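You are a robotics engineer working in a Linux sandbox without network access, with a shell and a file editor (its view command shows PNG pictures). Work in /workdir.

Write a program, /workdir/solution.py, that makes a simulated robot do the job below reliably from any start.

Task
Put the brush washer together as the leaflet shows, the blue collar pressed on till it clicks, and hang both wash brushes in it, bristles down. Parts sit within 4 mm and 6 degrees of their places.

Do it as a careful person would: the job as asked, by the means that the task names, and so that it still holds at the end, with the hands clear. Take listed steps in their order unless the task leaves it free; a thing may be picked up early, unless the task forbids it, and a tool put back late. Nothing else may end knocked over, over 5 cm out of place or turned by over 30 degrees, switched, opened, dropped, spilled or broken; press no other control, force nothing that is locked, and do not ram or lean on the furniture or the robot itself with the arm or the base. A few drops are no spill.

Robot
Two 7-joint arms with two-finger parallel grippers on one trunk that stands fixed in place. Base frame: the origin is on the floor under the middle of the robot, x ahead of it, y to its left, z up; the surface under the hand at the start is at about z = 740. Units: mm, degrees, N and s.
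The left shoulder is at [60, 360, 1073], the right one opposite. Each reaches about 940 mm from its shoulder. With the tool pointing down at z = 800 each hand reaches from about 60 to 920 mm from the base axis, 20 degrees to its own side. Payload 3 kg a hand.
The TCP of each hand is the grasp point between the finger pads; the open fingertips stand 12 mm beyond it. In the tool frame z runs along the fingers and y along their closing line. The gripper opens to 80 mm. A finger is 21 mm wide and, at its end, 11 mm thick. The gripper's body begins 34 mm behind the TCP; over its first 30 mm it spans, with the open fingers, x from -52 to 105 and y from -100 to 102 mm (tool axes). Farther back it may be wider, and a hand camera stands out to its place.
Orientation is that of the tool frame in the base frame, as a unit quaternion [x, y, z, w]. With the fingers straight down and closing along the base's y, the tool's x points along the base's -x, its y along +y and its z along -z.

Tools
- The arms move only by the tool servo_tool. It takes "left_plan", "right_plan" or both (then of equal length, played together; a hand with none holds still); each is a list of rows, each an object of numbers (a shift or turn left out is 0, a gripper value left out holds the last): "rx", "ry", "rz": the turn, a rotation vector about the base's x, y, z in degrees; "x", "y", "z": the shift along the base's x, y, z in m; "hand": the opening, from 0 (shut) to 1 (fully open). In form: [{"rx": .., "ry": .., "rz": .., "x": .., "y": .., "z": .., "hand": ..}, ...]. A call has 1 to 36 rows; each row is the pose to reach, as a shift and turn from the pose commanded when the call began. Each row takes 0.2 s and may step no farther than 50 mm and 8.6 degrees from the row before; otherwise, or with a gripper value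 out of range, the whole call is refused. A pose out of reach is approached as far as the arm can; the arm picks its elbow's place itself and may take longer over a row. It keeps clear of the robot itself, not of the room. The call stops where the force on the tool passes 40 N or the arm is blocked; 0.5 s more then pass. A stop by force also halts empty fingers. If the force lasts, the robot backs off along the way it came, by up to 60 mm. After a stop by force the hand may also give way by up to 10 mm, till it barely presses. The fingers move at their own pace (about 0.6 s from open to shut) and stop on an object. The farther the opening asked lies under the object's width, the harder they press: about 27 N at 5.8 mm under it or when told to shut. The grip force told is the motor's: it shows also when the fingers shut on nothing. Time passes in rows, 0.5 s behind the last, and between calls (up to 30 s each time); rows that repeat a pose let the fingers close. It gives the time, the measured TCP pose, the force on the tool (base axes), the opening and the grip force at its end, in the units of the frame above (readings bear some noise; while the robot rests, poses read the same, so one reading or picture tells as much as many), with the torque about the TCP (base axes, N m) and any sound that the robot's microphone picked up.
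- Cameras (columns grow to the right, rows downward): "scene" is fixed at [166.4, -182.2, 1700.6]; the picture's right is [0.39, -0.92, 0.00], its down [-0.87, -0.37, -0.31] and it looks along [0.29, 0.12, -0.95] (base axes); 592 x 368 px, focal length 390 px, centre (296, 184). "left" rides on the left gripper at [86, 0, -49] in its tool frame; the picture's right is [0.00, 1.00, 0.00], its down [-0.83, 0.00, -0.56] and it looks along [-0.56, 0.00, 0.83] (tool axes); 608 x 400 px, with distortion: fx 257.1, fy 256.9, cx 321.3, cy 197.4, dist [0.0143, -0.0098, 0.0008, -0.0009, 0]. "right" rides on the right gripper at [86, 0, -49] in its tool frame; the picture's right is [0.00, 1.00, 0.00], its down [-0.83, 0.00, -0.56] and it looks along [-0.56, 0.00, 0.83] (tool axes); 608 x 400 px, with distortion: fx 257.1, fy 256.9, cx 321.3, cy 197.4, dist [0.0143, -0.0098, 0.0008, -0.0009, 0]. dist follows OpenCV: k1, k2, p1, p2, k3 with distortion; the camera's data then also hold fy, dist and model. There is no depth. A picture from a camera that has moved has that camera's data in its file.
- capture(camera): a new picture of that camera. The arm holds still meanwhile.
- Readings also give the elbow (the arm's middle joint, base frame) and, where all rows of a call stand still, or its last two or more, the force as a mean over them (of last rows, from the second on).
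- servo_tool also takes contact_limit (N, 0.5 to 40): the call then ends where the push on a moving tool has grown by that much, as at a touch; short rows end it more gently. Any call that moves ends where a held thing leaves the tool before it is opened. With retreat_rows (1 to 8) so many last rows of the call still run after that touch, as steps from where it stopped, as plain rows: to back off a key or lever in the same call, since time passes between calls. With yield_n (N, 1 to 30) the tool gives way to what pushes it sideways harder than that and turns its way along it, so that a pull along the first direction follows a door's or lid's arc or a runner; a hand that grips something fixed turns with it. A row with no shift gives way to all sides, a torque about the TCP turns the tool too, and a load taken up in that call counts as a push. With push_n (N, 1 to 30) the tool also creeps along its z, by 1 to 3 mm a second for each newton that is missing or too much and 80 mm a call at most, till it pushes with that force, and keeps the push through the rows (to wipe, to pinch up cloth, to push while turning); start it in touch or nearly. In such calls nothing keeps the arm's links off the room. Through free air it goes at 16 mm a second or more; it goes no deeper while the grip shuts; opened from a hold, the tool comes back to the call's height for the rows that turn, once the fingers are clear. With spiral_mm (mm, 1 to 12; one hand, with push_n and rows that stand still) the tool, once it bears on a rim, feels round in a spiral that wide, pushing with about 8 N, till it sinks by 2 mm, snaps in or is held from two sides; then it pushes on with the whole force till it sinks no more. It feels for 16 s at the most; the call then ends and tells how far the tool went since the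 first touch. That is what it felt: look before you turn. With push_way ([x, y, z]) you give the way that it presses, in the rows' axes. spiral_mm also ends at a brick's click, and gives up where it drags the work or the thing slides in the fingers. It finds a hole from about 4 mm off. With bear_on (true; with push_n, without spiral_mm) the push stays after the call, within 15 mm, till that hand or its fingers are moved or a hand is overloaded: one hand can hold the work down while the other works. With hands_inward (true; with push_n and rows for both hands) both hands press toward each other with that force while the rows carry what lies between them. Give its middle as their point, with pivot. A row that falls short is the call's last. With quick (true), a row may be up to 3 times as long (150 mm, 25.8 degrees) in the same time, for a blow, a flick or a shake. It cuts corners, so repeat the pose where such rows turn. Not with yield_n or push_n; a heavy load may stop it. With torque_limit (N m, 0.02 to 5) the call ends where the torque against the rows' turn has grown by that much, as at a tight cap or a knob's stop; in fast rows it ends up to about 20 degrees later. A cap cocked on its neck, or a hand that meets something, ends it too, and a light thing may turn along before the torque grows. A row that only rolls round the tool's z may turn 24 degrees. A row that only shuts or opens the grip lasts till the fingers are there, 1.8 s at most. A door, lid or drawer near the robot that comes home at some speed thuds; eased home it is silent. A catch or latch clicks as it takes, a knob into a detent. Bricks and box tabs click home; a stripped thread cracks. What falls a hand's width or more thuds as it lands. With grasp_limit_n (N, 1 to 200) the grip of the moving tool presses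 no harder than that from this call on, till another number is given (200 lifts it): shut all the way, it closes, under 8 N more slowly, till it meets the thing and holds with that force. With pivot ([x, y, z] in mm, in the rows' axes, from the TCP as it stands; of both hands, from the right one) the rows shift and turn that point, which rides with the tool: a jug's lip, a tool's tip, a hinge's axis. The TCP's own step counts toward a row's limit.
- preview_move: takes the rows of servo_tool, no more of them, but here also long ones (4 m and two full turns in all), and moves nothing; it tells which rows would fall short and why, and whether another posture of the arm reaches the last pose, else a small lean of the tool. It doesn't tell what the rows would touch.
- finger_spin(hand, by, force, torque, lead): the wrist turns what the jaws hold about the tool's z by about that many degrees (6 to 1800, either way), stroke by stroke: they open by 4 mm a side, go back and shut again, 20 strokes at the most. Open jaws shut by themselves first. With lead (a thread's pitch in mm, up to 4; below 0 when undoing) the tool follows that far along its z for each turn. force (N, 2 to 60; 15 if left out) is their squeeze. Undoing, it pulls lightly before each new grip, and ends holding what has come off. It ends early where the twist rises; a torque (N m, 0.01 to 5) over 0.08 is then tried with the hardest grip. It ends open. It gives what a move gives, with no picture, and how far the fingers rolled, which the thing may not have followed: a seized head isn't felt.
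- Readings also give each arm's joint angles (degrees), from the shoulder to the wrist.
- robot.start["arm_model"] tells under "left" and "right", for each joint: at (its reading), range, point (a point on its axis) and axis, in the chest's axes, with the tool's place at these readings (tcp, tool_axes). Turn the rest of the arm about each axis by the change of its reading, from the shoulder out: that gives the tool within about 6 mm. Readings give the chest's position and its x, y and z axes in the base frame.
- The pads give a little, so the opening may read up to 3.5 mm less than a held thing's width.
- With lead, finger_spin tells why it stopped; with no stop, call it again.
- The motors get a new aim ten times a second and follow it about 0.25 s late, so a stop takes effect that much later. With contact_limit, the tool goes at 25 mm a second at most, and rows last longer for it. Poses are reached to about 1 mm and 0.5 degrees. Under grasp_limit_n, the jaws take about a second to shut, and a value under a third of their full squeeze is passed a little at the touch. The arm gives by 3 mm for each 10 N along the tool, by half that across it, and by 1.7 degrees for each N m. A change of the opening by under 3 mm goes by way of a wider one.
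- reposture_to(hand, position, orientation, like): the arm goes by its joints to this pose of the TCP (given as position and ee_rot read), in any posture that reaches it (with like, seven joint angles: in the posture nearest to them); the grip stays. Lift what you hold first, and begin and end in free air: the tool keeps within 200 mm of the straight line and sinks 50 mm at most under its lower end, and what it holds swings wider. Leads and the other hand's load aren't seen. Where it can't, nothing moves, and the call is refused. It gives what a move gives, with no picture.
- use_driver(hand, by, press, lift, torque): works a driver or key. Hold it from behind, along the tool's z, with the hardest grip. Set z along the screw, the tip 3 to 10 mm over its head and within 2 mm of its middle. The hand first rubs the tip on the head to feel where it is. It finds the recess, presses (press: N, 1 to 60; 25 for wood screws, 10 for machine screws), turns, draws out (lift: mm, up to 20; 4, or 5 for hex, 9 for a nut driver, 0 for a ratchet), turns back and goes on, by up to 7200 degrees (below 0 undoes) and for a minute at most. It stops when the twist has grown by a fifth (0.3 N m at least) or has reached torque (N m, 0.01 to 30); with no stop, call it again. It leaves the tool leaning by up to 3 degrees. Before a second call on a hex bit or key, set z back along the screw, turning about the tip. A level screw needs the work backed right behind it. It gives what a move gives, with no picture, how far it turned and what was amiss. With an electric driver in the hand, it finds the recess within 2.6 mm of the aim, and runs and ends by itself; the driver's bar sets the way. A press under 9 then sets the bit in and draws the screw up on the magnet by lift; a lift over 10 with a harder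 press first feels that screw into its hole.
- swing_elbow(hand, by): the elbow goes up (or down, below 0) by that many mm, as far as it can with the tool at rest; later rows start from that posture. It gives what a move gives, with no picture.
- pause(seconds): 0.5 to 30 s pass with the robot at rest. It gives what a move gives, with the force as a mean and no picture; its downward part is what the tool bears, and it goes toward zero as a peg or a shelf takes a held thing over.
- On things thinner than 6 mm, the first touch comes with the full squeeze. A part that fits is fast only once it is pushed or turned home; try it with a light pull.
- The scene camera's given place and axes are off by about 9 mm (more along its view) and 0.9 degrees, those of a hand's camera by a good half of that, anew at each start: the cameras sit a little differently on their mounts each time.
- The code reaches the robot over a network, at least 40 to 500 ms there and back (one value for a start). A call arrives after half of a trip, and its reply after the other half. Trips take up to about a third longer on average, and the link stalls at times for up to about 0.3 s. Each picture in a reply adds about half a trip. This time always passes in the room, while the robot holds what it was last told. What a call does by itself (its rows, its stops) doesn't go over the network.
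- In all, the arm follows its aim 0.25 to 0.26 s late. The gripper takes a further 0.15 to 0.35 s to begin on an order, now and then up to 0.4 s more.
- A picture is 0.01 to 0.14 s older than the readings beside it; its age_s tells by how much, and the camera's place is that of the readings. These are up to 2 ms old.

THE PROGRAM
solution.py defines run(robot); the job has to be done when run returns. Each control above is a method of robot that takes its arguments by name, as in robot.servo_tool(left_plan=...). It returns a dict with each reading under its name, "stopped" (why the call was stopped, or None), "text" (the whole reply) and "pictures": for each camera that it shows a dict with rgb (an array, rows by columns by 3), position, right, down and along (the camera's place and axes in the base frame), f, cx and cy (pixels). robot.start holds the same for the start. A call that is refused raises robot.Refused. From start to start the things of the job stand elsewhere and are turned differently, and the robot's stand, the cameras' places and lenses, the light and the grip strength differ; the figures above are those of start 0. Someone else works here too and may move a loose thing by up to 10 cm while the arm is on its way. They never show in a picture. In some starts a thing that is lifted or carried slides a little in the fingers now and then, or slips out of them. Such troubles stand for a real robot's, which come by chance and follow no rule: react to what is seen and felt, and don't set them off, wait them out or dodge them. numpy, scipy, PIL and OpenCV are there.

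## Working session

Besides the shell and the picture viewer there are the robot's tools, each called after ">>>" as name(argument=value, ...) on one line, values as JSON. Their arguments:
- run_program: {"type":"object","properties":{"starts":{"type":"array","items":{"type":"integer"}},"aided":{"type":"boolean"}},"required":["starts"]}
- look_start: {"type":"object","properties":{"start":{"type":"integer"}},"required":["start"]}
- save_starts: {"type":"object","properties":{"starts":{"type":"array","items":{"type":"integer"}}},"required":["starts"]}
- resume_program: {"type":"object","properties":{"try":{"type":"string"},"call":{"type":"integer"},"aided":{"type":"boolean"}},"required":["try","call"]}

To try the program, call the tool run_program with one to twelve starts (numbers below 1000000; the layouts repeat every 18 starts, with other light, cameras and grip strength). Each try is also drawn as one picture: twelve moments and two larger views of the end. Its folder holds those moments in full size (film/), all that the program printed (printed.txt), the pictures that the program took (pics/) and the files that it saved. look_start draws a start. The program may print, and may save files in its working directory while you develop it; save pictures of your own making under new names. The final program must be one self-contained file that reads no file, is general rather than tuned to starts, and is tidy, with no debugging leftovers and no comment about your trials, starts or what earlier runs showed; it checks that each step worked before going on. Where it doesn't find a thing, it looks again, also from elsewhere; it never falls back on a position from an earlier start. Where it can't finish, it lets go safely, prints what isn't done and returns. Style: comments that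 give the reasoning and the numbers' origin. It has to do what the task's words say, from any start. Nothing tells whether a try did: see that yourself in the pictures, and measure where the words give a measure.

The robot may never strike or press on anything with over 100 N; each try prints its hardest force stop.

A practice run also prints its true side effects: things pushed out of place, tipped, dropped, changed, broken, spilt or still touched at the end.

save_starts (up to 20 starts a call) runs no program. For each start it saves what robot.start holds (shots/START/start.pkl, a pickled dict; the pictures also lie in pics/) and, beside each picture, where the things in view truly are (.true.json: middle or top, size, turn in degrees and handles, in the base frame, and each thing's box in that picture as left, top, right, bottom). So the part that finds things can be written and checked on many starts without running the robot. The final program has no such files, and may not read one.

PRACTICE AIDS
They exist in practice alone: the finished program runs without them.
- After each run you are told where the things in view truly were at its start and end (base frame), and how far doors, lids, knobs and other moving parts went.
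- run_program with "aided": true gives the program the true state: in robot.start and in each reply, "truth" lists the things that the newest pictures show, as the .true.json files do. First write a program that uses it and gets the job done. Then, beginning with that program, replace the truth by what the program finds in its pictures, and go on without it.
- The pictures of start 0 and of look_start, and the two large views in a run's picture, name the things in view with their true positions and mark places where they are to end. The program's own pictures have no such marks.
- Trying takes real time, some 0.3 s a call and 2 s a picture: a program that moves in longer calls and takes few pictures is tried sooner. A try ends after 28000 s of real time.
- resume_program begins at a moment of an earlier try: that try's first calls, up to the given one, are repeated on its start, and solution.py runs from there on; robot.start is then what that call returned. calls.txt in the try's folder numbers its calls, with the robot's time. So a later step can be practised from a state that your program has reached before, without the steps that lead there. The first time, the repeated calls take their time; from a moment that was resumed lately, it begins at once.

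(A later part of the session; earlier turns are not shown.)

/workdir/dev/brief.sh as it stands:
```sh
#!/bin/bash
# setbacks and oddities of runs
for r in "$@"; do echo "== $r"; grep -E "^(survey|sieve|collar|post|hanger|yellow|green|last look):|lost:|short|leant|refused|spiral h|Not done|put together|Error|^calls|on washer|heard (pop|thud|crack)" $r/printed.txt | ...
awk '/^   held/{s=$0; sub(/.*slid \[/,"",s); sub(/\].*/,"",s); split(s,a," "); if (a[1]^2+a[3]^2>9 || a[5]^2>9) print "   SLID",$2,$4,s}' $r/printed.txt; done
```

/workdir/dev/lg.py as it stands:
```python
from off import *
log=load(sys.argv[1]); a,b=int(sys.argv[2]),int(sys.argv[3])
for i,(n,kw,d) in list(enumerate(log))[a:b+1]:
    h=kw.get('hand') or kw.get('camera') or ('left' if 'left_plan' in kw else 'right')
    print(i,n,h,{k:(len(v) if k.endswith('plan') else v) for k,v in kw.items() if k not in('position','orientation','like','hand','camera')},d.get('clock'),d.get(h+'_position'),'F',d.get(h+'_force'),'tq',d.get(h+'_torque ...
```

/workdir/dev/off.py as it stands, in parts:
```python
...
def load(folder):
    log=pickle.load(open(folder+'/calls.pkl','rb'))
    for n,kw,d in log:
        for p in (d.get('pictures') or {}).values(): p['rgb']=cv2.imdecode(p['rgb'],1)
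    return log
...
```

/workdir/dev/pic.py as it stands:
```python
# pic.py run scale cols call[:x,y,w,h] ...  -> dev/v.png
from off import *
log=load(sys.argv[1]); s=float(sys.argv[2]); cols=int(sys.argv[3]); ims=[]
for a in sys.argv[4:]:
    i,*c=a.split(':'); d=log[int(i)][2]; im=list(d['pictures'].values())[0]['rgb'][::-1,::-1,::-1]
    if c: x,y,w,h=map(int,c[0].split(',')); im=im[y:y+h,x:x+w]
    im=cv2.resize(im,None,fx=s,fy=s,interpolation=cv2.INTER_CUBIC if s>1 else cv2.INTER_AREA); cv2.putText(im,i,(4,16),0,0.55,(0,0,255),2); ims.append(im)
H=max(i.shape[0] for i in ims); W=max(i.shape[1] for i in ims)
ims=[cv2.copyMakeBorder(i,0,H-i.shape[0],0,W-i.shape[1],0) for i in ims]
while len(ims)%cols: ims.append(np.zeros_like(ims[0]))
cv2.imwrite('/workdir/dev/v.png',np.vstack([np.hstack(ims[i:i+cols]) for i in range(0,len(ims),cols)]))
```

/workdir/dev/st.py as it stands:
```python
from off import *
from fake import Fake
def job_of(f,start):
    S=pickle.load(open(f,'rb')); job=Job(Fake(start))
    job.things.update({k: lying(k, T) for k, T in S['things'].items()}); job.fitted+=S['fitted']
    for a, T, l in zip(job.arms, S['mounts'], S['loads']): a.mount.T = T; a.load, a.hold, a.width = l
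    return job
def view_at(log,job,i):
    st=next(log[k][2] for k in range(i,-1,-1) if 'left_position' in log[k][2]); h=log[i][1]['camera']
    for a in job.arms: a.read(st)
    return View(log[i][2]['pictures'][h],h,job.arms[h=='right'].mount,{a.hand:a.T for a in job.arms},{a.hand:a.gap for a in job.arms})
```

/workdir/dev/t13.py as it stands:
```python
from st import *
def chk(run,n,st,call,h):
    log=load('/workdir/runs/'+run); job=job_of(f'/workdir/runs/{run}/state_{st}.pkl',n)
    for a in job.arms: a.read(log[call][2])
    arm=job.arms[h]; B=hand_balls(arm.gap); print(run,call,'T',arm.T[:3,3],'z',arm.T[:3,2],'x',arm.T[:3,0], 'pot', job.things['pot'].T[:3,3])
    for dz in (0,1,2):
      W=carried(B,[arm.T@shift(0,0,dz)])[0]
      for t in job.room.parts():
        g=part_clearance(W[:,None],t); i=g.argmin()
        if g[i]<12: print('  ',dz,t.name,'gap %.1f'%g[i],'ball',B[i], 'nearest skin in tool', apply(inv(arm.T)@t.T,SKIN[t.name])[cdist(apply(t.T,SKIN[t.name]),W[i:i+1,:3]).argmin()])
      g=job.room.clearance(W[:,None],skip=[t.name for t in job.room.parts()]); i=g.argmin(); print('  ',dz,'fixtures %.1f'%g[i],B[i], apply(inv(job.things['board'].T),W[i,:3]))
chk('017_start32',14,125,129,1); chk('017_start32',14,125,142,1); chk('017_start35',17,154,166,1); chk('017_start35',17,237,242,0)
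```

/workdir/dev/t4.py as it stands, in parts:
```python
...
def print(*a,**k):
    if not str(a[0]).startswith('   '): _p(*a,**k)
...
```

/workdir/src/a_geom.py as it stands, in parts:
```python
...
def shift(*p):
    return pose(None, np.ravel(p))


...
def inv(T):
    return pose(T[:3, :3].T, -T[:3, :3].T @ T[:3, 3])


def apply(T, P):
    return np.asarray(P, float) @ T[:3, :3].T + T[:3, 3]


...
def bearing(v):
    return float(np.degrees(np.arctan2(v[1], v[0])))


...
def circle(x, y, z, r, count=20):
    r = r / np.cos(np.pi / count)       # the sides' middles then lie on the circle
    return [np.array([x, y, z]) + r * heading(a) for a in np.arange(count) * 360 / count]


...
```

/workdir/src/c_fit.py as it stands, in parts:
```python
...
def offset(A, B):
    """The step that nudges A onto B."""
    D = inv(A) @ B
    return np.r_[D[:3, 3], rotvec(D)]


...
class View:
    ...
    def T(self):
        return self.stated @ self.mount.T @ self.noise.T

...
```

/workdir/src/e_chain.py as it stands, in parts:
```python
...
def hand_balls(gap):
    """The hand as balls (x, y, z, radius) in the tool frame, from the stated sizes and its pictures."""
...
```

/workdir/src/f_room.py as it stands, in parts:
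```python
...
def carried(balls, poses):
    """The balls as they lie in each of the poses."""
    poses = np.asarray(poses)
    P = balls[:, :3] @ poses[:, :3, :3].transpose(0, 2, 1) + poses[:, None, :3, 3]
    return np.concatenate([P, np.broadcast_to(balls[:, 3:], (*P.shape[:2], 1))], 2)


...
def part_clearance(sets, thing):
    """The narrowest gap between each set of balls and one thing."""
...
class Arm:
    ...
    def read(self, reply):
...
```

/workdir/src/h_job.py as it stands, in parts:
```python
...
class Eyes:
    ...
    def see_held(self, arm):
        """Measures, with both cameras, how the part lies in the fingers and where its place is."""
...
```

```bash
cd /workdir; dev/brief.sh runs/018_* | cut -c1-150 | grep -v -E "^calls|put together"; sed -n 20,75p runs/018_start30/printed.txt | cut -c1-170 | grep -v -E "there|gap "
```

```text
== runs/018_start24
sieve: the sieve is not where it was
      heard thud
      lost: stopped in row 15 (left hand): the held thing left the tool; the commanded pose is now the measured one 0.0 [577.9  36.2 910.5] {'heard': 
collar: the collar has slipped out of the fingers
   on washer collar 0.03 [ 2.77  0.72  7.84 -1.94  3.   -0.  ]
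   spiral h 30.3 off [ 2.11 -0.93  0.   -0.03 -0.06  0.72] F [-0.26 -0.27  7.53] tq [ 0.09  0.05 -0.01] gap 9.3 {'the right tool went since the first 
   after spiral h 30.5 off [ 1.29 -0.37  0.    0.02 -0.11  0.3 ] F [ 0.3 -0.7  0.3] tq [-0.01  0.01  0.04] gap 9.3 {'stopped in row 2 (right hand)': "
   spiral h 29.2 off [ 0.19 -3.77  0.   -0.04 -0.37  0.05] F [-0.31 -0.27  7.49] tq [0.11 0.19 0.  ] gap 9.3 {'the right tool went since the first tou
   after spiral h 29.0 off [-1.89 -3.98  0.   -0.06  0.06  0.01] F [ 0.6  0.5 -0.3] tq [0.01 0.04 0.  ] gap 9.3 {'stopped in row 2 (right hand)': "the
   spiral h 17.3 off [ 3.54  2.97 -0.   -0.48  0.08 -0.03] F [-0.07 -0.35  7.02] tq [0.07 0.03 0.01] gap 9.3 {'the right tool went since the first tou
   after spiral h 18.2 off [ 3.6   1.43 -0.   -0.5   0.19 -0.15] F [-0.1 -0.6 -1.3] tq [0.01 0.06 0.02] gap 9.3 {'stopped in row 3 (right hand)': "the
   SLID post 0.64 -3.83  0.55 -3.55  0.18 -0.52 -0.3 
== runs/018_start27
post: the hand touched something on its way to the post
   spiral h -0.1 off [-0.45 -1.84 -0.    0.41 -0.31  0.15] F [0.19 0.19 6.8 ] tq [ 0.03 -0.01  0.03] gap 18.1 {'the left tool went since the first tou
   after spiral h -0.1 off [-0.19 -1.59 -0.    0.41 -0.31  0.15] F [0.1 0.5 0.4] tq [0.   0.01 0.01] gap 18.1 {'stopped in row 3 (left hand)': "the fo
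   SLID post 0.88  3.23 -0.7  -1.24  0.03 -0.53 -0.03
== runs/018_start28
== runs/018_start29
sieve: the sieve is not to be made out in the fingers
collar: the collar is not where it was
   SLID sieve 0.42  2.43  0.16 14.42 -0.49  7.25 -0.  
   SLID sieve 0.70  1.11  0.42  1.27 -2.49 -4.02  0.37
   SLID collar 0.81  0.8   1.06  8.81 -0.4  -0.11 -0.01
== runs/018_start30
      lost: stopped in row 10 (left hand): the held thing left the tool; the commanded pose is now the measured one 0.1 [574.  204.  902.8] {'stopped 
collar: the collar has slipped out of the fingers
   on washer collar 0.02 [ 0.01  2.44  9.58 -0.63  3.    0.06]
      heard pop
   on washer collar 0.82 [ 0.25 -0.17 -0.94 -0.18  0.03 -0.36]
      heard pop
collar: the left arm has no clear way
collar: the left arm has no clear way
collar: the left arm has no clear way
collar: the left arm has no clear way
collar: the left arm has no clear way
collar: the left arm has no clear way
collar: the left arm has no clear way
Not done: collar, hanger, yellow, green, last look.
== runs/018_start33
== runs/018_start37
green: the green is not seen in its place
== runs/018_start49
== runs/018_start50
      lost: stopped in row 7 (left hand): the held thing left the tool; the commanded pose is now the measured one 0.0 [578.7 303.3 884.3] {'stopped i
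sieve: the sieve has slipped out of the fingers
      heard thud
      lost: stopped in row 14 (right hand): the held thing left the tool; the commanded pose is now the measured one 0.1 [649.3  23.2 906.3] {'heard':
post: the post has slipped out of the fingers
post: the post is not where it was
   SLID hanger 0.80 -0.04 -0.11  0.57  0.18  3.68  0.06
   SLID yellow 0.75  2.89  0.53  1.11 -0.07 -0.06 -0.08
== runs/018_start53
      lost: stopped in row 4 (left hand): the held thing left the tool; the commanded pose is now the measured one 0.0 [701.2  79.9 813.2] {'stopped i
post: the post has slipped out of the fingers
post: the post is not where it was
   SLID post 0.87 -0.87  0.4  -2.16  0.04 -5.18 -0.1 
   in place sieve 0.56
   seated sieve [-0.17 -0.01  0.58] tilt 0.1
-- call 43 clock 130.3 cpu 73 ['sieve']
   plan collar left cost 1.8 grip at [ 0.  0. 25.] along [ 0.  0. -1.] x [-0.77  0.64  0.  ]
      lost: stopped in row 10 (left hand): the held thing left the tool; the commanded pose is now the measured one 0.1 [574.  204.  902.8] {'stopped in row 10 (left hand
collar: the collar has slipped out of the fingers
!! setback at call 52 [('left', None, 0.1, array([574. , 204. , 902.8])), ('right', None, 79.8, array([ 290. , -560.5, 1091.2]))] {'collar'}
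-- call 53 clock 158.9 cpu 79 ['sieve']
   in place collar 0.00
   on washer collar 0.02 [ 0.01  2.44  9.58 -0.63  3.    0.06]
   spot collar 0.83 (array([610.36, 298.51, 761.15]), array([-0.,  0.,  1.]))
   seated collar [  72.32 -150.15  -69.51] tilt 0.2
   plan collar left cost 2.0 grip at [ 0.  0. 25.] along [ 0.  0. -1.] x [-1.  0.  0.]
      follow right [ 49.  -5. -18. 145.  58.  25. -95.] [ 23.  -4.   7. 145.  61.  27. -97.] (0.7559948625393639, 0.13180245671097776) False
   watcher cost 3.1 [ -88.79 -331.37  138.6 ] jaw [ 0.73  0.68 -0.  ] [ 27.7  -4.4   3.  144.9  60.5  26.7 -96.7]
   held collar score 0.80 pot 0.71 slid [-0.01  0.24 -0.08 -0.16 -0.12 -0.  ] off [ 0.85  0.93 48.36  0.1  -0.33  0.  ] [0.79 0.84 0.79 0.66]
-- call 78 clock 218.9 cpu 105 ['sieve']
   held collar score 0.80 pot 0.67 slid [-0.1  -0.19  0.2   0.03  0.04  0.  ] off [-0.36 -0.18 14.96  0.36  0.21 -0.  ] [0.79 0.83 0.71 0.63]
      heard snap
   held collar score 0.77 pot 0.64 slid [-0.47  0.32  0.08 -0.02  0.16 -0.  ] off [-0.11  0.02  0.08 -0.06 -0.07 -0.  ] [0.82 0.81 0.57 0.6 ]
   in place collar 0.79
   seated collar [ 0.03 -0.11 -0.22] tilt 0.1
-- call 89 clock 240.8 cpu 107 ['sieve', 'collar']
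   plan post left cost 5.7 grip at [  7.  -0. 120.] along [-0.84  0.   -0.54] x [ 0.54 -0.   -0.84]
      heard pop
      follow left [ -29.   24.   38.  115.   27.   84. -140.] [   4.   20.    2.  114.   37.   91. -148.] (0.41888237641498444, 0.3077125383853482) False
   watcher cost 2.0 [-223.9    59.99   93.65] jaw [ 0.67 -0.74  0.  ] [  38.2   27.8   28.7  117.8  -91.4   42.4 -181.3]
   held post score 0.72 pot 0.76 slid [ 0.84 -0.75 -0.14 -0.09  0.55  0.13] off [ 1.96  1.34 73.31 -0.25 -0.73 -0.26] [0.64 0.71 0.   0.75]
-- call 102 clock 272.7 cpu 117 ['sieve', 'collar']
   held post score 0.62 pot 0.74 slid [-0.01  0.13  0.06 -0.12  0.11  0.18] off [ 0.78  0.13 40.12 -0.02 -0.29 -0.15] [0.71 0.71 0.   0.73]
   held post score 0.72 pot 0.70 slid [ 0.7   0.    0.03  0.16 -0.31 -0.24] off [-0.39  0.11 -1.31  0.23  0.47 -0.29] [0.64 0.72 0.57 0.71]
   in place post 0.78
   seated post [0.14 0.21 0.37] tilt 0.3
-- call 113 clock 301.7 cpu 118 ['sieve', 'post']
      follow left [ -26.   10.   29.  123.   22.   57. -118.] [   3.    8.   -0.  122.   27.   59. -121.] (0.9724251842146069, 0.1960365127994286) False
   in place collar 0.82
   seated collar [-0.26  0.13 -0.94] tilt 0.2
   on washer collar 0.82 [ 0.25 -0.17 -0.94 -0.18  0.03 -0.36]
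   seated collar [-0.26  0.13 -0.94] tilt 0.2
   plan collar left cost 2.3 grip at [ 0.  0. 25.] along [ 0.  0. -1.] x [-0.94 -0.34  0.  ]
```

View /workdir/runs/018_start30/film.png

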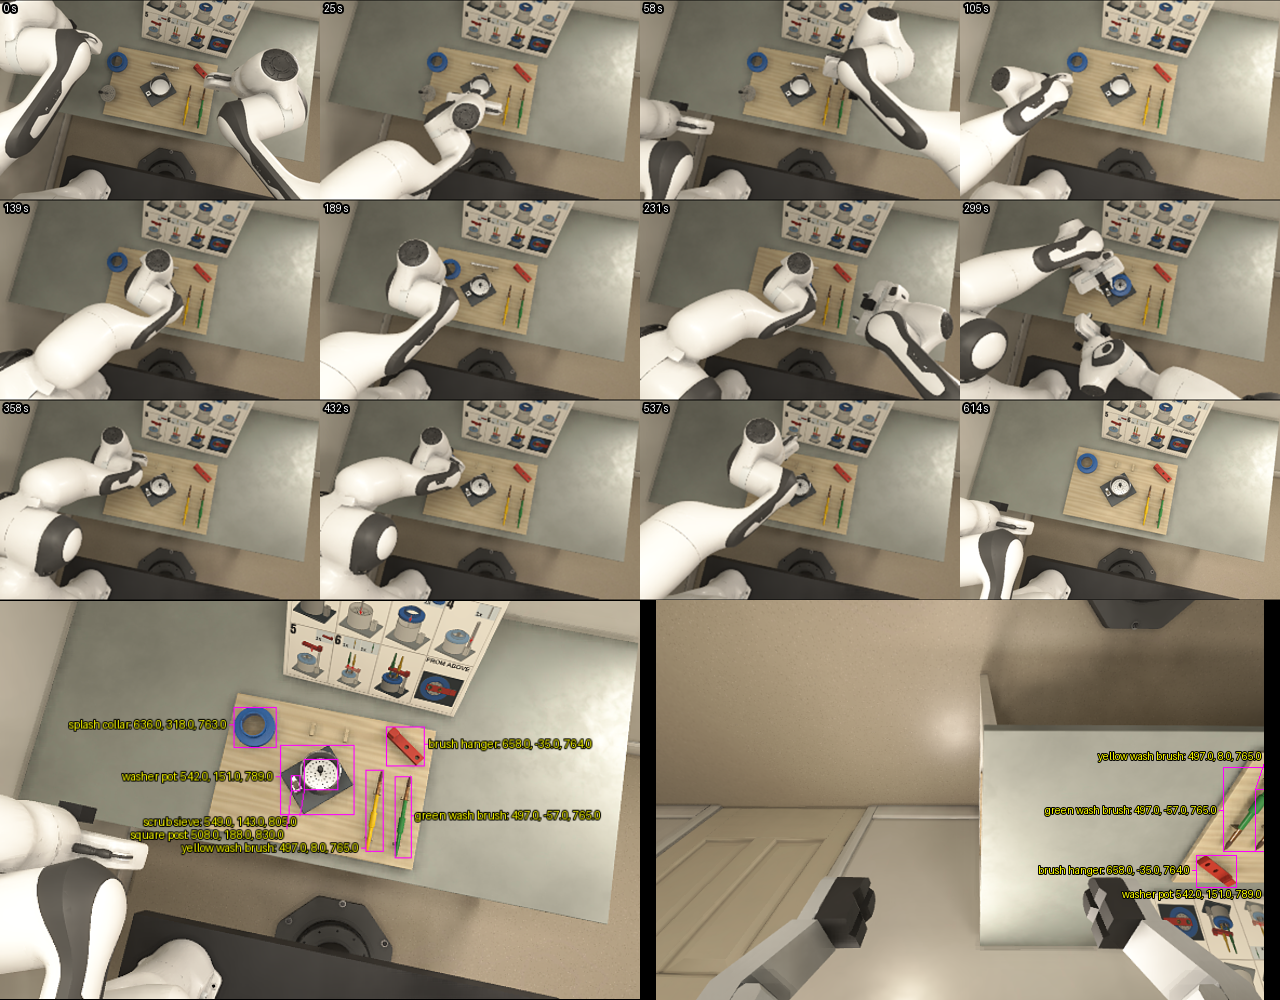

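```bash
cd /workdir/dev; export OMP_NUM_THREADS=1; python lg.py ../runs/018_start30 90 99 | cut -c1-260;  python lg.py ../runs/018_start30 121 130 | cut -c1-260; sed -n 76,90p ../runs/018_start30/printed.txt | cut -c1-150; python - <<'E'
from off import *
import glob
for r in sorted(glob.glob('/workdir/runs/01[4-9]*')):
    try: log=load(r)
    except Exception: continue
    h=[(i,d['heard']) for i,(n,kw,d) in enumerate(log) if d.get('heard')]
    print(r[-11:],h)
log=load('/workdir/runs/018_start30')
for i,(n,kw,d) in enumerate(log):
    if d.get('heard')=='pop': print(i,[l for l in d['text'].split('\n') if 'pop' in l])
E
```

```text
90 servo_tool right {'right_plan': 16} 249.0 [288.9, -559.0, 1089.5] F [-0.1, 0.0, 0.5] tq [0.01, -0.03, -0.03] gap 79.8  
91 servo_tool left {'left_plan': 22} 254.8 [656.9, 226.9, 810.3] F [-0.3, -0.4, -0.3] tq [0.0, 0.02, 0.01] gap 26.5  
92 capture left {} None None F None tq None gap None  
93 servo_tool left {'left_plan': 7, 'contact_limit': 6} 258.1 [657.1, 196.0, 769.0] F [0.2, -1.0, 0.0] tq [-0.01, 0.01, 0.01] gap 26.5  
94 capture left {} None None F None tq None gap None  
95 servo_tool left {'left_plan': 4} 260.2 [657.1, 196.0, 768.9] F [-0.2, 0.1, 0.1] tq [-0.04, 0.0, -0.03] gap 9.1  
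96 servo_tool left {'left_plan': 7, 'contact_limit': 10} 263.7 [656.8, 196.0, 829.7] F [0.2, 0.1, -0.4] tq [0.0, 0.02, 0.02] gap 9.1  {'heard': 'pop'}
97 servo_tool left {'left_plan': 24} 270.1 [549.0, 192.5, 981.4] F [0.6, -0.2, -1.0] tq [0.0, -0.04, 0.0] gap 9.1  
98 servo_tool left {'left_plan': 9} 272.7 [512.5, 192.6, 957.1] F [-0.5, 0.6, -0.5] tq [0.0, -0.01, 0.01] gap 9.1  
99 servo_tool right {'right_plan': 23} 282.1 [511.6, -330.9, 1073.8] F [-0.1, 0.0, -0.6] tq [0.0, -0.04, 0.01] gap 79.8  
121 servo_tool left {'left_plan': 9} 327.9 [484.1, 58.9, 1004.5] F [-0.5, -0.3, -0.5] tq [0.01, 0.01, -0.03] gap 80.1  
122 capture left {} None None F None tq None gap None  
123 servo_tool left {'left_plan': 11} 331.8 [491.4, 143.0, 1028.2] F [0.0, 0.8, -0.5] tq [-0.01, -0.02, 0.01] gap 80.1  
124 capture left {} None None F None tq None gap None  
125 servo_tool left {'left_plan': 7} 339.8 [548.9, 142.5, 892.6] F [0.4, 0.1, 0.4] tq [-0.02, -0.01, 0.01] gap 80.1  
126 capture left {} None None F None tq None gap None  
127 servo_tool left {'left_plan': 6, 'contact_limit': 6} 343.1 [549.5, 143.0, 843.8] F [-0.1, 0.7, 0.3] tq [0.01, 0.0, -0.02] gap 80.1  
128 capture left {} None None F None tq None gap None  
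129 servo_tool left {'left_plan': 4} 345.3 [549.4, 142.8, 844.3] F [-0.6, 0.3, 2.6] tq [0.02, 0.02, 0.0] gap 58.0  {'heard': 'snap'}
130 servo_tool left {'left_plan': 8, 'contact_limit': 10} 350.4 [548.7, 143.3, 943.2] F [-1.4, -0.3, 0.1] tq [0.02, -0.02, 0.0] gap 58.0  {'heard': 'pop'}
      heard snap
   gap 58.0 miss [-0.33 -0.4  -1.1  -0.1  -0.05 -0.24] [-0.35  0.21  1.39]
      heard pop
collar: the left arm has no clear way
!! setback at call 134 [('left', None, 71.7, array([636.8, 318.7, 826.2])), ('right', None, 79.8, array([ 290.5, -560.5, 1090. ]))] {'collar'}
-- call 134 clock 362.8 cpu 129 ['sieve', 'post']
   spot collar 0.84 (array([636.69, 319.04, 760.86]), array([0., 0., 1.]))
   seated collar [  69.41 -183.73  -69.81] tilt 0.1
   plan collar left cost 2.0 grip at [ 0.  0. 25.] along [ 0.  0. -1.] x [-0.94  0.34  0.  ]
   there collar 0.80 moved 1.4 [-0.26  0.35  1.24  0.11  0.06  0.  ]
   there collar 0.80 moved 0.4 [-0.04  0.17  0.23  0.06 -0.13 -0.01]
   gap 57.9 miss [ 0.51 -0.3   0.52  0.04 -0.15  0.23] [-0.05 -0.04  0.09]
collar: the left arm has no clear way
!! setback at call 150 [('left', None, 71.0, array([635.4, 319.3, 824.6])), ('right', None, 79.8, array([ 290.5, -560.5, 1090. ]))] {'collar'}
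-- call 150 clock 403.8 cpu 139 ['sieve', 'post']
/014_start8 [(64, 'snap')]
/015_start0 [(66, 'snap')]
/015_start3 [(65, 'snap')]
016_start20 [(64, 'snap')]
016_start22 [(58, 'thud'), (87, 'snap')]
016_start25 [(67, 'snap')]
017_start19 [(69, 'snap')]
017_start23 [(88, 'snap')]
017_start31 []
017_start32 [(66, 'snap')]
017_start34 [(91, 'snap')]
017_start35 [(65, 'snap'), (128, 'thud')]
018_start24 [(66, 'thud'), (101, 'snap')]
018_start27 [(60, 'snap')]
018_start28 [(66, 'snap')]
018_start29 [(86, 'snap')]
018_start30 [(83, 'snap'), (96, 'pop'), (129, 'snap'), (130, 'pop')]
018_start33 [(63, 'snap')]
018_start37 [(68, 'snap')]
018_start49 [(61, 'snap')]
018_start50 [(79, 'snap'), (94, 'thud')]
018_start53 [(60, 'snap')]
96 ['heard: pop']
130 ['heard: pop']
```

```bash
cd /workdir; awk '/plan post/{p=1} /plan hanger/{p=0} p' runs/018_start24/printed.txt | sed -e "s/{'st.*//" | cut -c1-175; cd dev; export OMP_NUM_THREADS=1; sed -i '$d' t13.py; cat >> t13.py <<'E'
if __name__=='__main__':
    a=sys.argv[1:]
    for i in range(0,len(a),5): chk(a[i],*map(int,a[i+1:i+5]))
E
python - <<'E'
from st import *
run='018_start30'; log=load('/workdir/runs/'+run); job=job_of(f'/workdir/runs/{run}/state_89.pkl',12)
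arm=job.arms[0]; arm.read(log[95][2]); B=hand_balls(10)
for up in range(0,61,6):
    W=carried(B,[shift(0,0,up)@arm.T])[0]; t=job.things['collar']; g=part_clearance(W[:,None],t); i=g.argmin()
    P=apply(inv(shift(0,0,up)@arm.T)@t.T,circle(0,0,0,47.8,90)); 
    print(up,'%.1f'%g[i],B[i],'lip in tool',P[cdist(P,B[i:i+1,:3]).argmin()])
E
```

```text
   plan post right cost 6.0 grip at [ -7.   0. 120.] along [ 0.84  0.   -0.54] x [-0.54  0.   -0.84]
   there post 0.69 moved 0.6 [ 0.04  0.03 -0.3  -0.06  0.19 -0.  ]
   there post 0.70 moved 0.5 [ 0.26 -0.07  0.17 -0.05 -0.32 -0.  ]
   gap 9.3 miss [-0.46  0.37  0.64 -0.14  0.47 -0.05] [ 0.08 -0.06  0.16]
   watcher cost 2.2 [115.9  200.74  93.65] jaw [-0.98 -0.2   0.  ] [  20.5   36.2  -11.9   92.8   41.4   70.4 -130.6]
   held post score 0.72 pot 0.73 slid [ 0.66 -0.28 -2.42  0.12 -0.68 -0.14] off [-0.26  1.15 76.   -0.06 -0.68 -0.4 ] [0.44 0.82 0.   0.72]
-- call 120 clock 313.6 cpu 134 ['sieve', 'collar']
   held post score 0.62 pot 0.72 slid [ 0.72  0.11  1.51 -0.23  0.68  0.34] off [-1.48  0.6  39.98  0.09  0.46 -0.21] [0.41 0.71 0.   0.71]
   held post score 0.65 pot 0.70 slid [-0.18 -0.22  0.02 -0.02  0.04  0.02] off [-0.17  0.11 36.61  0.12  0.5  -0.34] [0.44 0.76 0.   0.69]
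   hover h 36.9 off [ 0.51  0.02  0.    0.06 -0.26  0.32] F [ 0.49  0.05 -0.38] tq [ 0.    0.   -0.01] gap 9.3 {}
   lowered h 33.5 off [ 0.47 -0.18  0.    0.06 -0.26  0.32] F [-0.1 -0.2  0.6] tq [-0.05 -0.02  0.02] gap 9.3 
   held post score 0.61 pot 0.73 slid [ 0.52  0.21  0.42 -0.08  0.24  0.12] off [-0.26 -0.64 39.69  0.15 -0.02 -0.1 ] [0.44 0.71 0.   0.72]
   hover h 38.1 off [ 0.9   0.43 -0.    0.15 -0.02 -0.1 ] F [-0.17  0.16 -0.3 ] tq [ 0.   -0.01 -0.02] gap 9.3 {}
   lowered h 32.6 off [ 0.21  0.96 -0.    0.19  0.02 -0.17] F [ 0.1 -0.4  0.1] tq [ 0.03 -0.04  0.01] gap 9.4 
   spiral h 30.3 off [ 2.11 -0.93  0.   -0.03 -0.06  0.72] F [-0.26 -0.27  7.53] tq [ 0.09  0.05 -0.01] gap 9.3 {'the right tool went since the first touch': [0.6, 1.9, -2.2]}
   after spiral h 30.5 off [ 1.29 -0.37  0.    0.02 -0.11  0.3 ] F [ 0.3 -0.7  0.3] tq [-0.01  0.01  0.04] gap 9.3 
   pressed h 30.6 off [ 0.93 -1.36  0.    0.06 -0.    0.41] F [ 0.6 -0.9  0.8] tq [-0.07  0.01  0.01] gap 9.4 
   held post score 0.61 pot 0.68 slid [-0.34  0.58 -1.41  0.15  1.34 -0.24] off [-2.65 -1.43 31.56 -0.22  1.33  0.45] [0.48 0.68 0.   0.68]
   held post score 0.70 pot 0.72 slid [-0.01 -0.44 -0.27 -0.19 -0.09  0.33] off [ 0.22  0.46 41.37  0.42  0.05 -0.19] [0.52 0.73 0.   0.71]
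   hover h 37.1 off [-0.11 -0.92  0.   -0.3   0.13 -0.22] F [ 0.13 -0.09 -0.43] tq [ 0.01 -0.02  0.03] gap 9.3 {}
   lowered h 31.6 off [-0.35 -1.07  0.   -0.3   0.13 -0.22] F [0.8 0.1 0.3] tq [ 0.   -0.05  0.  ] gap 9.3 
   spiral h 29.2 off [ 0.19 -3.77  0.   -0.04 -0.37  0.05] F [-0.31 -0.27  7.49] tq [0.11 0.19 0.  ] gap 9.3 {'the right tool went since the first touch': [3.1, 0.1, -2.4]}
   after spiral h 29.0 off [-1.89 -3.98  0.   -0.06  0.06  0.01] F [ 0.6  0.5 -0.3] tq [0.01 0.04 0.  ] gap 9.3 
   pressed h 28.9 off [-2.48 -4.25  0.   -0.08  0.18 -0.1 ] F [ 0.3 -0.5  1. ] tq [-0.06  0.03  0.  ] gap 9.3 
   held post score 0.64 pot 0.69 slid [-3.83  0.55 -3.55  0.18 -0.52 -0.3 ] off [-2.2  -4.43 34.02 -0.43 -0.34 -0.04] [0.4  0.76 0.   0.7 ]
   held post score 0.61 pot 0.72 slid [-0.23 -0.54  1.44 -0.16  0.39  0.27] off [ 0.48  0.54 40.72  0.3   0.25  0.11] [0.41 0.72 0.   0.72]
   hover h 37.0 off [-0.54 -0.37  0.    0.3   0.25  0.11] F [ 0.14 -0.14 -0.79] tq [0.05 0.02 0.  ] gap 9.3 {}
   lowered h 33.6 off [-0.15  0.26 -0.    0.1   0.02 -0.08] F [-0.4 -0.1  0.4] tq [ 0.01 -0.02  0.05] gap 9.3 
   spiral h 17.3 off [ 3.54  2.97 -0.   -0.48  0.08 -0.03] F [-0.07 -0.35  7.02] tq [0.07 0.03 0.01] gap 9.3 {'the right tool went since the first touch': [-4.7, 3.0, -16.3], 
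   after spiral h 18.2 off [ 3.6   1.43 -0.   -0.5   0.19 -0.15] F [-0.1 -0.6 -1.3] tq [0.01 0.06 0.02] gap 9.3 
   pressed h 1.3 off [ 2.08  1.84 -0.   -0.54 -0.17 -0.15] F [ 2.3 -1.5 -1.6] tq [-0.01  0.    0.01] gap 9.3 
   held post score 0.63 pot 0.66 slid [ 0.47  0.36 -0.74  0.21  1.2  -0.36] off [-0.8   0.21  1.19 -0.95  1.04 -0.21] [0.42 0.74 0.46 0.75]
   in place post 0.67
   seated post [-0.34 -0.13 -0.22] tilt 0.4
-- call 167 clock 313.6 cpu 139 ['sieve', 'collar', 'post']
0 -1.2 [ 24.  95. -42.  11.] lip in tool [ 32.7   97.18 -38.06]
6 -1.3 [ 24.  95. -42.  11.] lip in tool [ 29.39  97.2  -33.06]
12 -1.3 [ 24.  95. -42.  11.] lip in tool [ 26.07  97.22 -28.06]
18 0.3 [ 24.  95. -42.  11.] lip in tool [ 22.76  97.24 -23.05]
24 4.3 [ 24.  95. -42.  11.] lip in tool [ 19.44  97.26 -18.05]
30 9.0 [ 24.  95. -42.  11.] lip in tool [ 16.13  97.28 -13.05]
36 13.0 [-24.  95. -42.  11.] lip in tool [ 12.3  100.59  -8.4 ]
42 11.0 [ 24.  95. -56.  11.] lip in tool [ 9.5  97.33 -3.05]
48 11.0 [ 24.    67.86 -42.    11.  ] lip in tool [13.08 79.27  6.56]
54 11.3 [ 24.  95. -42.  11.] lip in tool [ 2.87 97.37  6.95]
60 13.1 [-24.  95. -42.  11.] lip in tool [ -0.96 100.67  11.61]
```

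```bash
cd /workdir/dev; cat nz.py | head -30; cd ..; for r in runs/018_*; do echo -n "$(basename $r): "; awk '/plan post/{p=1} /plan hanger/{p=0} p&&/plan post/{printf "[%s %s%s%s] ",$3,$10,$11,$(NF)} p&&/hover|lowered/{sub(/ F \[.*/,""); gsub(/[\[\]]/," "); printf "%s %s (%s %s) ",substr($1,1,1),$3,$5,$6}' $r/printed.txt; echo; done;  for r in runs/01[5-8]_*; do awk '/plan hanger/{p=1} /plan yellow/{p=0} p&&/lowered/{printf "%s ",$3}' $r/printed.txt; echo -n "| "; done
```

```text
import sys,pickle; sys.path.insert(0,'../src')
from a_geom import *
o=[]
for s in range(18):
    d=pickle.load(open(f'../shots/{s}/start.pkl','rb'))
    for h in ('left','right'):
        p=d['pictures'][h]; T=pose(Rotation.from_quat(d[h+'_ee_rot']).as_matrix(),d[h+'_position'])
        C=pose(np.column_stack([p['right'],p['down'],p['along']]),p['position'])
        M=inv(T)@C; o.append(np.r_[M[:3,3],M[:3,2],M[:3,0],p['f'],p['fy'],p['cx'],p['cy'],p['dist'][:2]])
o=np.array(o); np.set_printoptions(suppress=True,precision=4,linewidth=150); print(o[::2].mean(0),o[1::2].mean(0),o.std(0),sep='\n')
018_start24: [right 0.120.]-0.84]] h 36.9 (0.51 0.02) l 33.5 (0.47 -0.18) h 38.1 (0.9 0.43) l 32.6 (0.21 0.96) h 37.1 (-0.11 -0.92) l 31.6 (-0.35 -1.07) h 37.0 (-0.54 -0.37) l 33.6 (-0.15 0.26) 
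018_start27: [left 0.86.]0.87]] [right 86.]along-0.84]] h 37.9 (-0.29 -0.59) l 1.0 (0.07 0.23) 
018_start28: [right 0.120.]-0.84]] h 37.0 (0.95 -1.15) l 0.3 (0.87 -0.31) 
018_start29: [left -0.86.]-0.84]] h 38.1 (-0.53 -0.04) l 1.0 (-0.09 -0.07) 
018_start30: [left -0.120.]-0.84]] h 37.5 (-0.59 -0.47) l -0.7 (-0.4 -0.04) 
018_start33: [right 86.]along-0.84]] h 37.6 (0.44 0.25) l -0.7 (0.23 -0.18) 
018_start37: [right 0.120.]0.87]] h 37.3 (-0.78 2.07) l 0.6 (1.18 1.54) 
018_start49: [left -0.86.]-0.84]] h 36.8 (-0.17 0.32) l 0.7 (-0.22 -0.17) 
018_start50: [right 86.]along-0.84]] [left 0.100.]] [left 0.100.0.97]] h 37.1 (0.55 0.37) l -1.3 (-0.09 -0.23) 
018_start53: [left 0.86.]0.87]] [left 0.120.]0.84]] [left -0.120.]-0.84]] h 36.2 (0.02 1.19) l 1.5 (-0.57 -0.09) 
23.6 1.7 | 1.9 | 2.1 | 0.6 | 1.1 | 1.3 | 1.3 | | 1.7 | 23.4 0.9 | 1.6 | 1.7 | 21.6 21.9 | 1.2 | 1.2 | | 1.5 | 1.9 | 0.2 | 0.7 | 0.2 | 
```

```bash
cd /workdir/dev; export OMP_NUM_THREADS=1; cat > t14.py <<'E'
# replay see_held over a range of calls
from st import *
import off
run,n,st,last=sys.argv[1],*map(int,sys.argv[2:5])
log=load('/workdir/runs/'+run)
import glob
for f in sorted(glob.glob(f'/workdir/runs/{run}/state_*.pkl'),key=lambda f:int(f.split('_')[-1][:-4])):
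    S=pickle.load(open(f,'rb'))
    if 'pot' in S['things'] and S['n']<last+25: print(S['n'],S['fitted'],apply(S['things']['pot'],(61,0,47.5)),'%.2f'%bearing(S['things']['pot'][:3,0]))
job=job_of(f'/workdir/runs/{run}/state_{st}.pkl',n); arm=next(a for a in job.arms if a.load)
off.print=lambda *a,**k: None
for i in range(st-1,last):
    if log[i][0]==log[i+1][0]=='capture':
        V=[view_at(log,job,i),view_at(log,job,i+1)]; it=iter(V); arm.look=arm.other.look=lambda: next(it)
        job.see_held(arm); P=job.things['pot'].T
        print(i,'socket',apply(P,(61,0,47.5)),'%.2f'%bearing(P[:3,0]),'tip',job.things[arm.load].T[:3,3],'tool',arm.T[:3,3],'hold',arm.hold[:3,3],'noise',offset(np.eye(4),V[1].noise.T))
print('watcher',V[1].T[:3,3])
E
python t14.py 018_start24 6 120 163 | cut -c1-210
```

```text
23 [] [609.88  33.31 798.62] 11.81
26 [] [609.88  33.31 798.62] 11.81
43 [] [609.96  33.53 798.62] 11.86
58 ['sieve'] [610.65  33.09 798.62] 11.81
67 ['sieve'] [610.65  33.09 798.62] 11.81
93 ['sieve'] [609.86  33.36 798.62] 11.72
107 ['sieve', 'collar'] [609.79  33.4  798.62] 11.80
120 ['sieve', 'collar'] [611.09  34.33 798.62] 12.15
167 ['sieve', 'collar', 'post'] [610.21  34.52 798.62] 12.89
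178 ['sieve', 'collar', 'post'] [610.39  35.95 798.62] 12.98
119 socket [611.13  34.31 798.62] 12.15 tip [610.11  33.93 840.66] tool [610.9  28.4 959.3] hold [96.25  0.14 69.59] noise [-0.09  0.05 -0.01 -0.01 -0.01 -0.  ]
122 socket [611.35  34.62 798.62] 12.36 tip [611.09  33.03 804.63] tool [611.9  29.4 925.3] hold [98.04  0.3  70.45] noise [-0.08  0.02 -0.01 -0.01 -0.01 -0.  ]
125 socket [611.6   34.98 798.62] 12.48 tip [611.54  34.8  801.23] tool [612.2  31.1 921.8] hold [97.94  0.14 70.42] noise [-0.11 -0.05 -0.02  0.01 -0.02  0.  ]
130 socket [611.35  34.58 798.62] 12.32 tip [612.03  34.47 804.31] tool [613.2  29.7 925.5] hold [98.74  0.66 70.42] noise [-0.08  0.02 -0.02 -0.01 -0.01 -0.  ]
138 socket [611.34  34.28 798.62] 12.26 tip [613.33  32.04 796.19] tool [613.5  31.  916.4] hold [100.03   0.65  66.68] noise [-0.01  0.04 -0.02 -0.01 -0.   -0.01]
142 socket [611.42  34.64 798.62] 12.36 tip [610.93  34.76 806.  ] tool [612.5  31.5 926. ] hold [99.91  1.02 66.56] noise [-0.05  0.04 -0.01 -0.01 -0.01 -0.  ]
150 socket [611.43  34.49 798.62] 12.32 tip [616.22  33.28 798.63] tool [616.6  29.9 913.5] hold [95.48  0.83 63.94] noise [-0.01  0.03 -0.02 -0.01 -0.   -0.  ]
154 socket [611.29  34.46 798.62] 12.29 tip [610.59  34.72 803.75] tool [612.   31.5 920.8] hold [97.06  1.02 65.51] noise [-0.08  0.02 -0.02 -0.01 -0.01 -0.  ]
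162 socket [610.25  33.8  798.62] 12.36 tip [610.23  32.85 764.23] tool [608.9  31.6 881.3] hold [98.89  0.48 62.69] noise [-0.02  0.14  0.   -0.03 -0.   -0.  ]
watcher [731.76 244.24 901.62]
```

```bash
cd /workdir; sed -n 10,32p runs/018_start29/printed.txt | sed -e "s/{'st.*//" | cut -c1-165; awk '/plan post/{p=1} /watcher/{p=0} p' runs/018_start27/printed.txt | cut -c1-165;  awk '/plan hanger/{p=1} /plan yellow/{p=0} p' runs/018_start27/printed.txt | sed -e "s/{'st.*//"| cut -c1-165
```

```text
   spot post 0.70 (array([663.21,  -5.26, 763.62]), array([ 0.05,  1.  , -0.01]))
-- call 24 clock 41.1 cpu 53 []
   plan sieve right cost 1.8 grip at [ 0.  0. 77.] along [ 0.  0. -1.] x [-0. -1.  0.]
   there sieve 0.91 moved 0.5 [-0.16  0.3   0.23  0.12 -0.05  0.02]
   there sieve 0.85 moved 0.3 [-0.05 -0.    0.27  0.04 -0.01  0.01]
   gap 11.8 miss [-0.7   1.02 -0.06  0.03  0.21  0.4 ] [ 0.1  -0.07 -0.1 ]
   watcher cost 3.0 [-71.99 268.68 112.38] jaw [-0.82  0.58 -0.  ] [ 26.4  13.7 -13.5 125.8  58.2  60.9 -74.3]
   held sieve score 0.42 pot 0.77 slid [ 2.43  0.16 14.42 -0.49  7.25 -0.  ] off [ -0.44 -15.02  90.61  -7.2    0.44   0.03] [0.31 0.56 0.79 0.73]
-- call 35 clock 118.9 cpu 68 []
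sieve: the sieve is not to be made out in the fingers
!! setback at call 38 [('left', None, 80.1, array([548.4, 131.4, 936.8])), ('right', 'sieve', 11.3, array([570.2, -53.2, 926.3]))] set()
-- call 39 clock 118.9 cpu 72 []
      follow left [-13. -31.  81. 150. -26.  32.  47.] [ 49.  -5.  19. 145. -60.  52.  70.] (1.4649289669901733, 0.4853563264905304) False
   watcher cost 2.9 [-331.37   88.79  138.6 ] jaw [-1.    0.1  -0.01] [ 43.   -4.8  24.4 145.3 -59.5  51.3  69.5]
   held sieve score 0.70 pot 0.72 slid [ 1.11  0.42  1.27 -2.49 -4.02  0.37] off [ -4.18   6.71 102.77   4.23   2.63  -0.1 ] [0.73 0.69 0.6  0.72]
-- call 45 clock 149.3 cpu 77 []
   held sieve score 0.68 pot 0.70 slid [-0.16 -0.05 -0.21  0.39 -0.19 -0.12] off [-0.34  1.28 72.09  0.17 -0.41  0.  ] [0.67 0.7  0.59 0.74]
   held sieve score 0.66 pot 0.70 slid [ 0.15  0.04 -0.05 -0.19 -0.02  0.01] off [-0.62 -0.77 67.63 -0.01  0.26  0.  ] [0.69 0.65 0.58 0.75]
   held sieve score 0.66 pot 0.71 slid [-0.11 -0.08  0.1   0.2  -0.03 -0.01] off [-0.34  0.21 67.44  0.02  0.05 -0.  ] [0.68 0.64 0.58 0.75]
   hover h 68.3 off [ 0.48 -0.89  0.   -0.03 -0.52 -0.  ] F [-0.27 -0.02 -0.52] tq [0.01 0.01 0.  ] gap 11.4 {}
   lowered h 0.9 off [ 0.29  0.87  0.    0.02  0.05 -0.  ] F [-0.3  0.   0.5] tq [-0.01  0.01 -0.03] gap 11.4 
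   in place sieve 0.76
   seated sieve [ 0.97 -0.51  0.89] tilt 0.1
   plan post left cost 5.4 grip at [ 7.  0. 86.] along [-0.87  0.   -0.48] x [-0.48  0.    0.87]
   there post 0.77 moved 1.6 [-0.35  0.58 -0.1   0.41  0.85  0.  ]
post: the hand touched something on its way to the post
!! setback at call 70 [('left', None, 25.8, array([662.7,  91.7, 779. ])), ('right', None, 80.1, array([ 290. , -561.5, 1089.9]))] {'post'}
-- call 71 clock 206.9 cpu 94 ['sieve', 'collar']
   spot post 0.63 (array([661.57,  67.53, 762.73]), array([0.01, 1.  , 0.02]))
   seated post [-57.49 201.21 -67.5 ] tilt 89.0
   plan post right cost 6.4 grip at [-7.  0. 86.] along [ 0.84  0.   -0.54] x [-0.54  0.   -0.84]
   there post 0.74 moved 1.6 [ 1.01  0.76  1.03  0.24 -0.03 -0.  ]
   there post 0.59 moved 0.9 [ 0.52  0.65  0.23  0.19 -0.51  0.  ]
   gap 9.0 miss [-0.01  0.63  0.15  0.28  0.66 -0.29] [-0.13 -0.02  0.  ]
      follow right [-34.  53.  71. 147.  -4. -20. -63.] [  32.   11.   10.  135.  115.   32. -143.] (0.7043111469761982, 0.3818485823586361) False
   plan hanger left cost 2.6 grip at [ 0.  0. 25.] along [ 0.  0. -1.] x [0. 1. 0.]
      follow left [ 52.  37. -29. 110.  27.  40. -41.] [ 20.  33.   4. 111.  -3.  36. -21.] (0.3790132999653082, 0.12063407512902712) False
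   there hanger 0.91 moved 1.9 [-0.79 -1.56  0.53  0.24  0.07 -0.03]
   there hanger 0.89 moved 1.0 [ 0.18  0.69  0.45 -0.23 -0.33  0.27]
   gap 18.1 miss [-0.84  0.48  0.82  0.34  0.2   0.2 ] [0.14 0.2  0.07]
   watcher cost 3.3 [ 196.69 -196.69  112.38] jaw [-0.18 -0.98  0.  ] [  -2.3   20.4   24.3  102.8   23.5   74.  -123. ]
   held hanger score 0.84 pot 0.61 slid [ 0.3   0.2   0.8  -0.11  0.01 -0.05] off [-0.01  0.03 61.71 -0.35 -0.48  0.05] [0.89 0.81 0.73 0.78]
-- call 114 clock 308.7 cpu 121 ['sieve', 'collar', 'post']
   held hanger score 0.73 pot 0.62 slid [-0.82  0.2   0.09  0.04 -0.03  0.06] off [-0.26 -0.99 28.41  0.47  0.36 -0.41] [0.89 0.71 0.81 0.75]
   held hanger score 0.70 pot 0.60 slid [-0.14 -0.01  0.04  0.04  0.1   0.09] off [-0.05 -0.54 24.68  0.02 -0.06  0.24] [0.89 0.73 0.76 0.78]
   hover h 25.7 off [ 0.08  0.76  0.    0.02 -0.06  0.24] F [-0.47  0.11 -0.73] tq [-0.01 -0.01  0.01] gap 18.1 {}
   lowered h 21.6 off [ 0.43  0.01  0.    0.02 -0.06 -0.34] F [ 0.4 -1.3  0.3] tq [-0.05 -0.02  0.02] gap 18.1 
   held hanger score 0.72 pot 0.61 slid [ 0.01  0.07 -0.11 -0.08 -0.05 -0.14] off [ 0.24  0.73 29.34 -0.09 -0.17  0.21] [0.89 0.72 0.76 0.74]
   held hanger score 0.76 pot 0.62 slid [ 0.27 -0.09  0.09  0.07 -0.01  0.07] off [-0.27 -0.75 24.35 -0.13  0.44  0.51] [0.88 0.73 0.75 0.76]
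   hover h 25.5 off [-0.23  0.3  -0.   -0.2  -0.03  0.04] F [ 0.3  -0.03 -0.19] tq [-0.06  0.    0.  ] gap 18.1 {}
   lowered h 21.9 off [ 0.12  0.58  0.   -0.2  -0.03  0.04] F [-0.2  0.6  1. ] tq [-0.02 -0.02 -0.03] gap 18.1 
   spiral h -0.1 off [-0.45 -1.84 -0.    0.41 -0.31  0.15] F [0.19 0.19 6.8 ] tq [ 0.03 -0.01  0.03] gap 18.1 {'the left tool went since the first touch': [-3.2, 0.7
   after spiral h -0.1 off [-0.19 -1.59 -0.    0.41 -0.31  0.15] F [0.1 0.5 0.4] tq [0.   0.01 0.01] gap 18.1 
   held hanger score 0.73 pot 0.59 slid [ 0.21  0.13 -0.17 -0.08  0.09 -0.03] off [-0.38 -2.43  0.26  1.04 -0.37  0.04] [0.86 0.81 0.59 0.69]
   in place hanger 0.68
   seated hanger [-0.41  0.03 -0.1 ] tilt 2.0
-- call 139 clock 350.3 cpu 125 ['sieve', 'collar', 'post', 'hanger']
```

```bash
cd /workdir/dev; export OMP_NUM_THREADS=1; ls ../runs/018_start27/state* | xargs -n1 basename | tr '\n' ' '; python lg.py ../runs/018_start27 68 70 | cut -c1-200; python t13.py 018_start27 9 66 70 0 | head -8 | cut -c1-170; python pic.py ../runs/018_start27 1 2 69 76
```

```text
state_0.pkl state_102.pkl state_114.pkl state_139.pkl state_150.pkl state_159.pkl state_170.pkl state_182.pkl state_23.pkl state_35.pkl state_44.pkl state_55.pkl state_66.pkl state_71.pkl state_90.pkl 68 servo_tool left {'left_plan': 9} 200.9 [663.4, 112.5, 814.6] F [-0.2, 0.2, -0.1] tq [-0.01, -0.01, 0.02] gap 25.8  
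69 capture left {} None None F None tq None gap None  
70 servo_tool left {'left_plan': 6, 'contact_limit': 6} 203.8 [662.7, 91.7, 779.0] F [-0.6, 0.0, 0.9] tq [-0.02, -0.01, 0.01] gap 25.8 stopped in row 5 (left hand): the force on the tool changed by as
018_start27 70 T [662.7  91.7 779. ] z [-0.   -0.48 -0.88] x [ 0.02  0.88 -0.48] pot [464.64 108.97 751.26]
   0 hanger gap 4.3 ball [  7.5 -22.9  -4.    3. ] nearest skin in tool [ 13.85 -26.73  -4.83]
   0 post gap 7.4 ball [  9.5 -13.9  11.    1. ] nearest skin in tool [ 9.09 -5.45  7.25]
   0 fixtures 8.4 [  9.5 -13.9  11.    1. ] [96.6  32.39 13.47]
   1 hanger gap 4.4 ball [  7.5 -22.9  -4.    3. ] nearest skin in tool [ 13.85 -26.73  -4.83]
   1 post gap 7.4 ball [  9.5 -13.9  11.    1. ] nearest skin in tool [ 9.09 -5.45  7.25]
   1 fixtures 8.3 [  9.5 -13.9  11.    1. ] [96.6  31.91 12.59]
   2 hanger gap 4.7 ball [  7.5 -22.9  -4.    3. ] nearest skin in tool [ 13.85 -26.73  -4.83]Traceback (most recent call last):
  File "/workdir/dev/pic.py", line 5, in <module>
    i,*c=a.split(':'); d=log[int(i)][2]; im=list(d['pictures'].values())[0]['rgb'][::-1,::-1,::-1]
                                            ~~~~~~~~~~~~~~~~~~~~~~~~~~~~^^^
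IndexError: list index out of range
```

```bash
cd /workdir/dev; export OMP_NUM_THREADS=1; grep -n "spot hanger" ../runs/018_start27/printed.txt | cut -c1-120; python pic.py ../runs/018_start27 1.5 2 69
```

```text
5:   spot hanger 0.88 (array([597.32,  82.93, 756.88]), array([ 0., -0.,  1.]))
```

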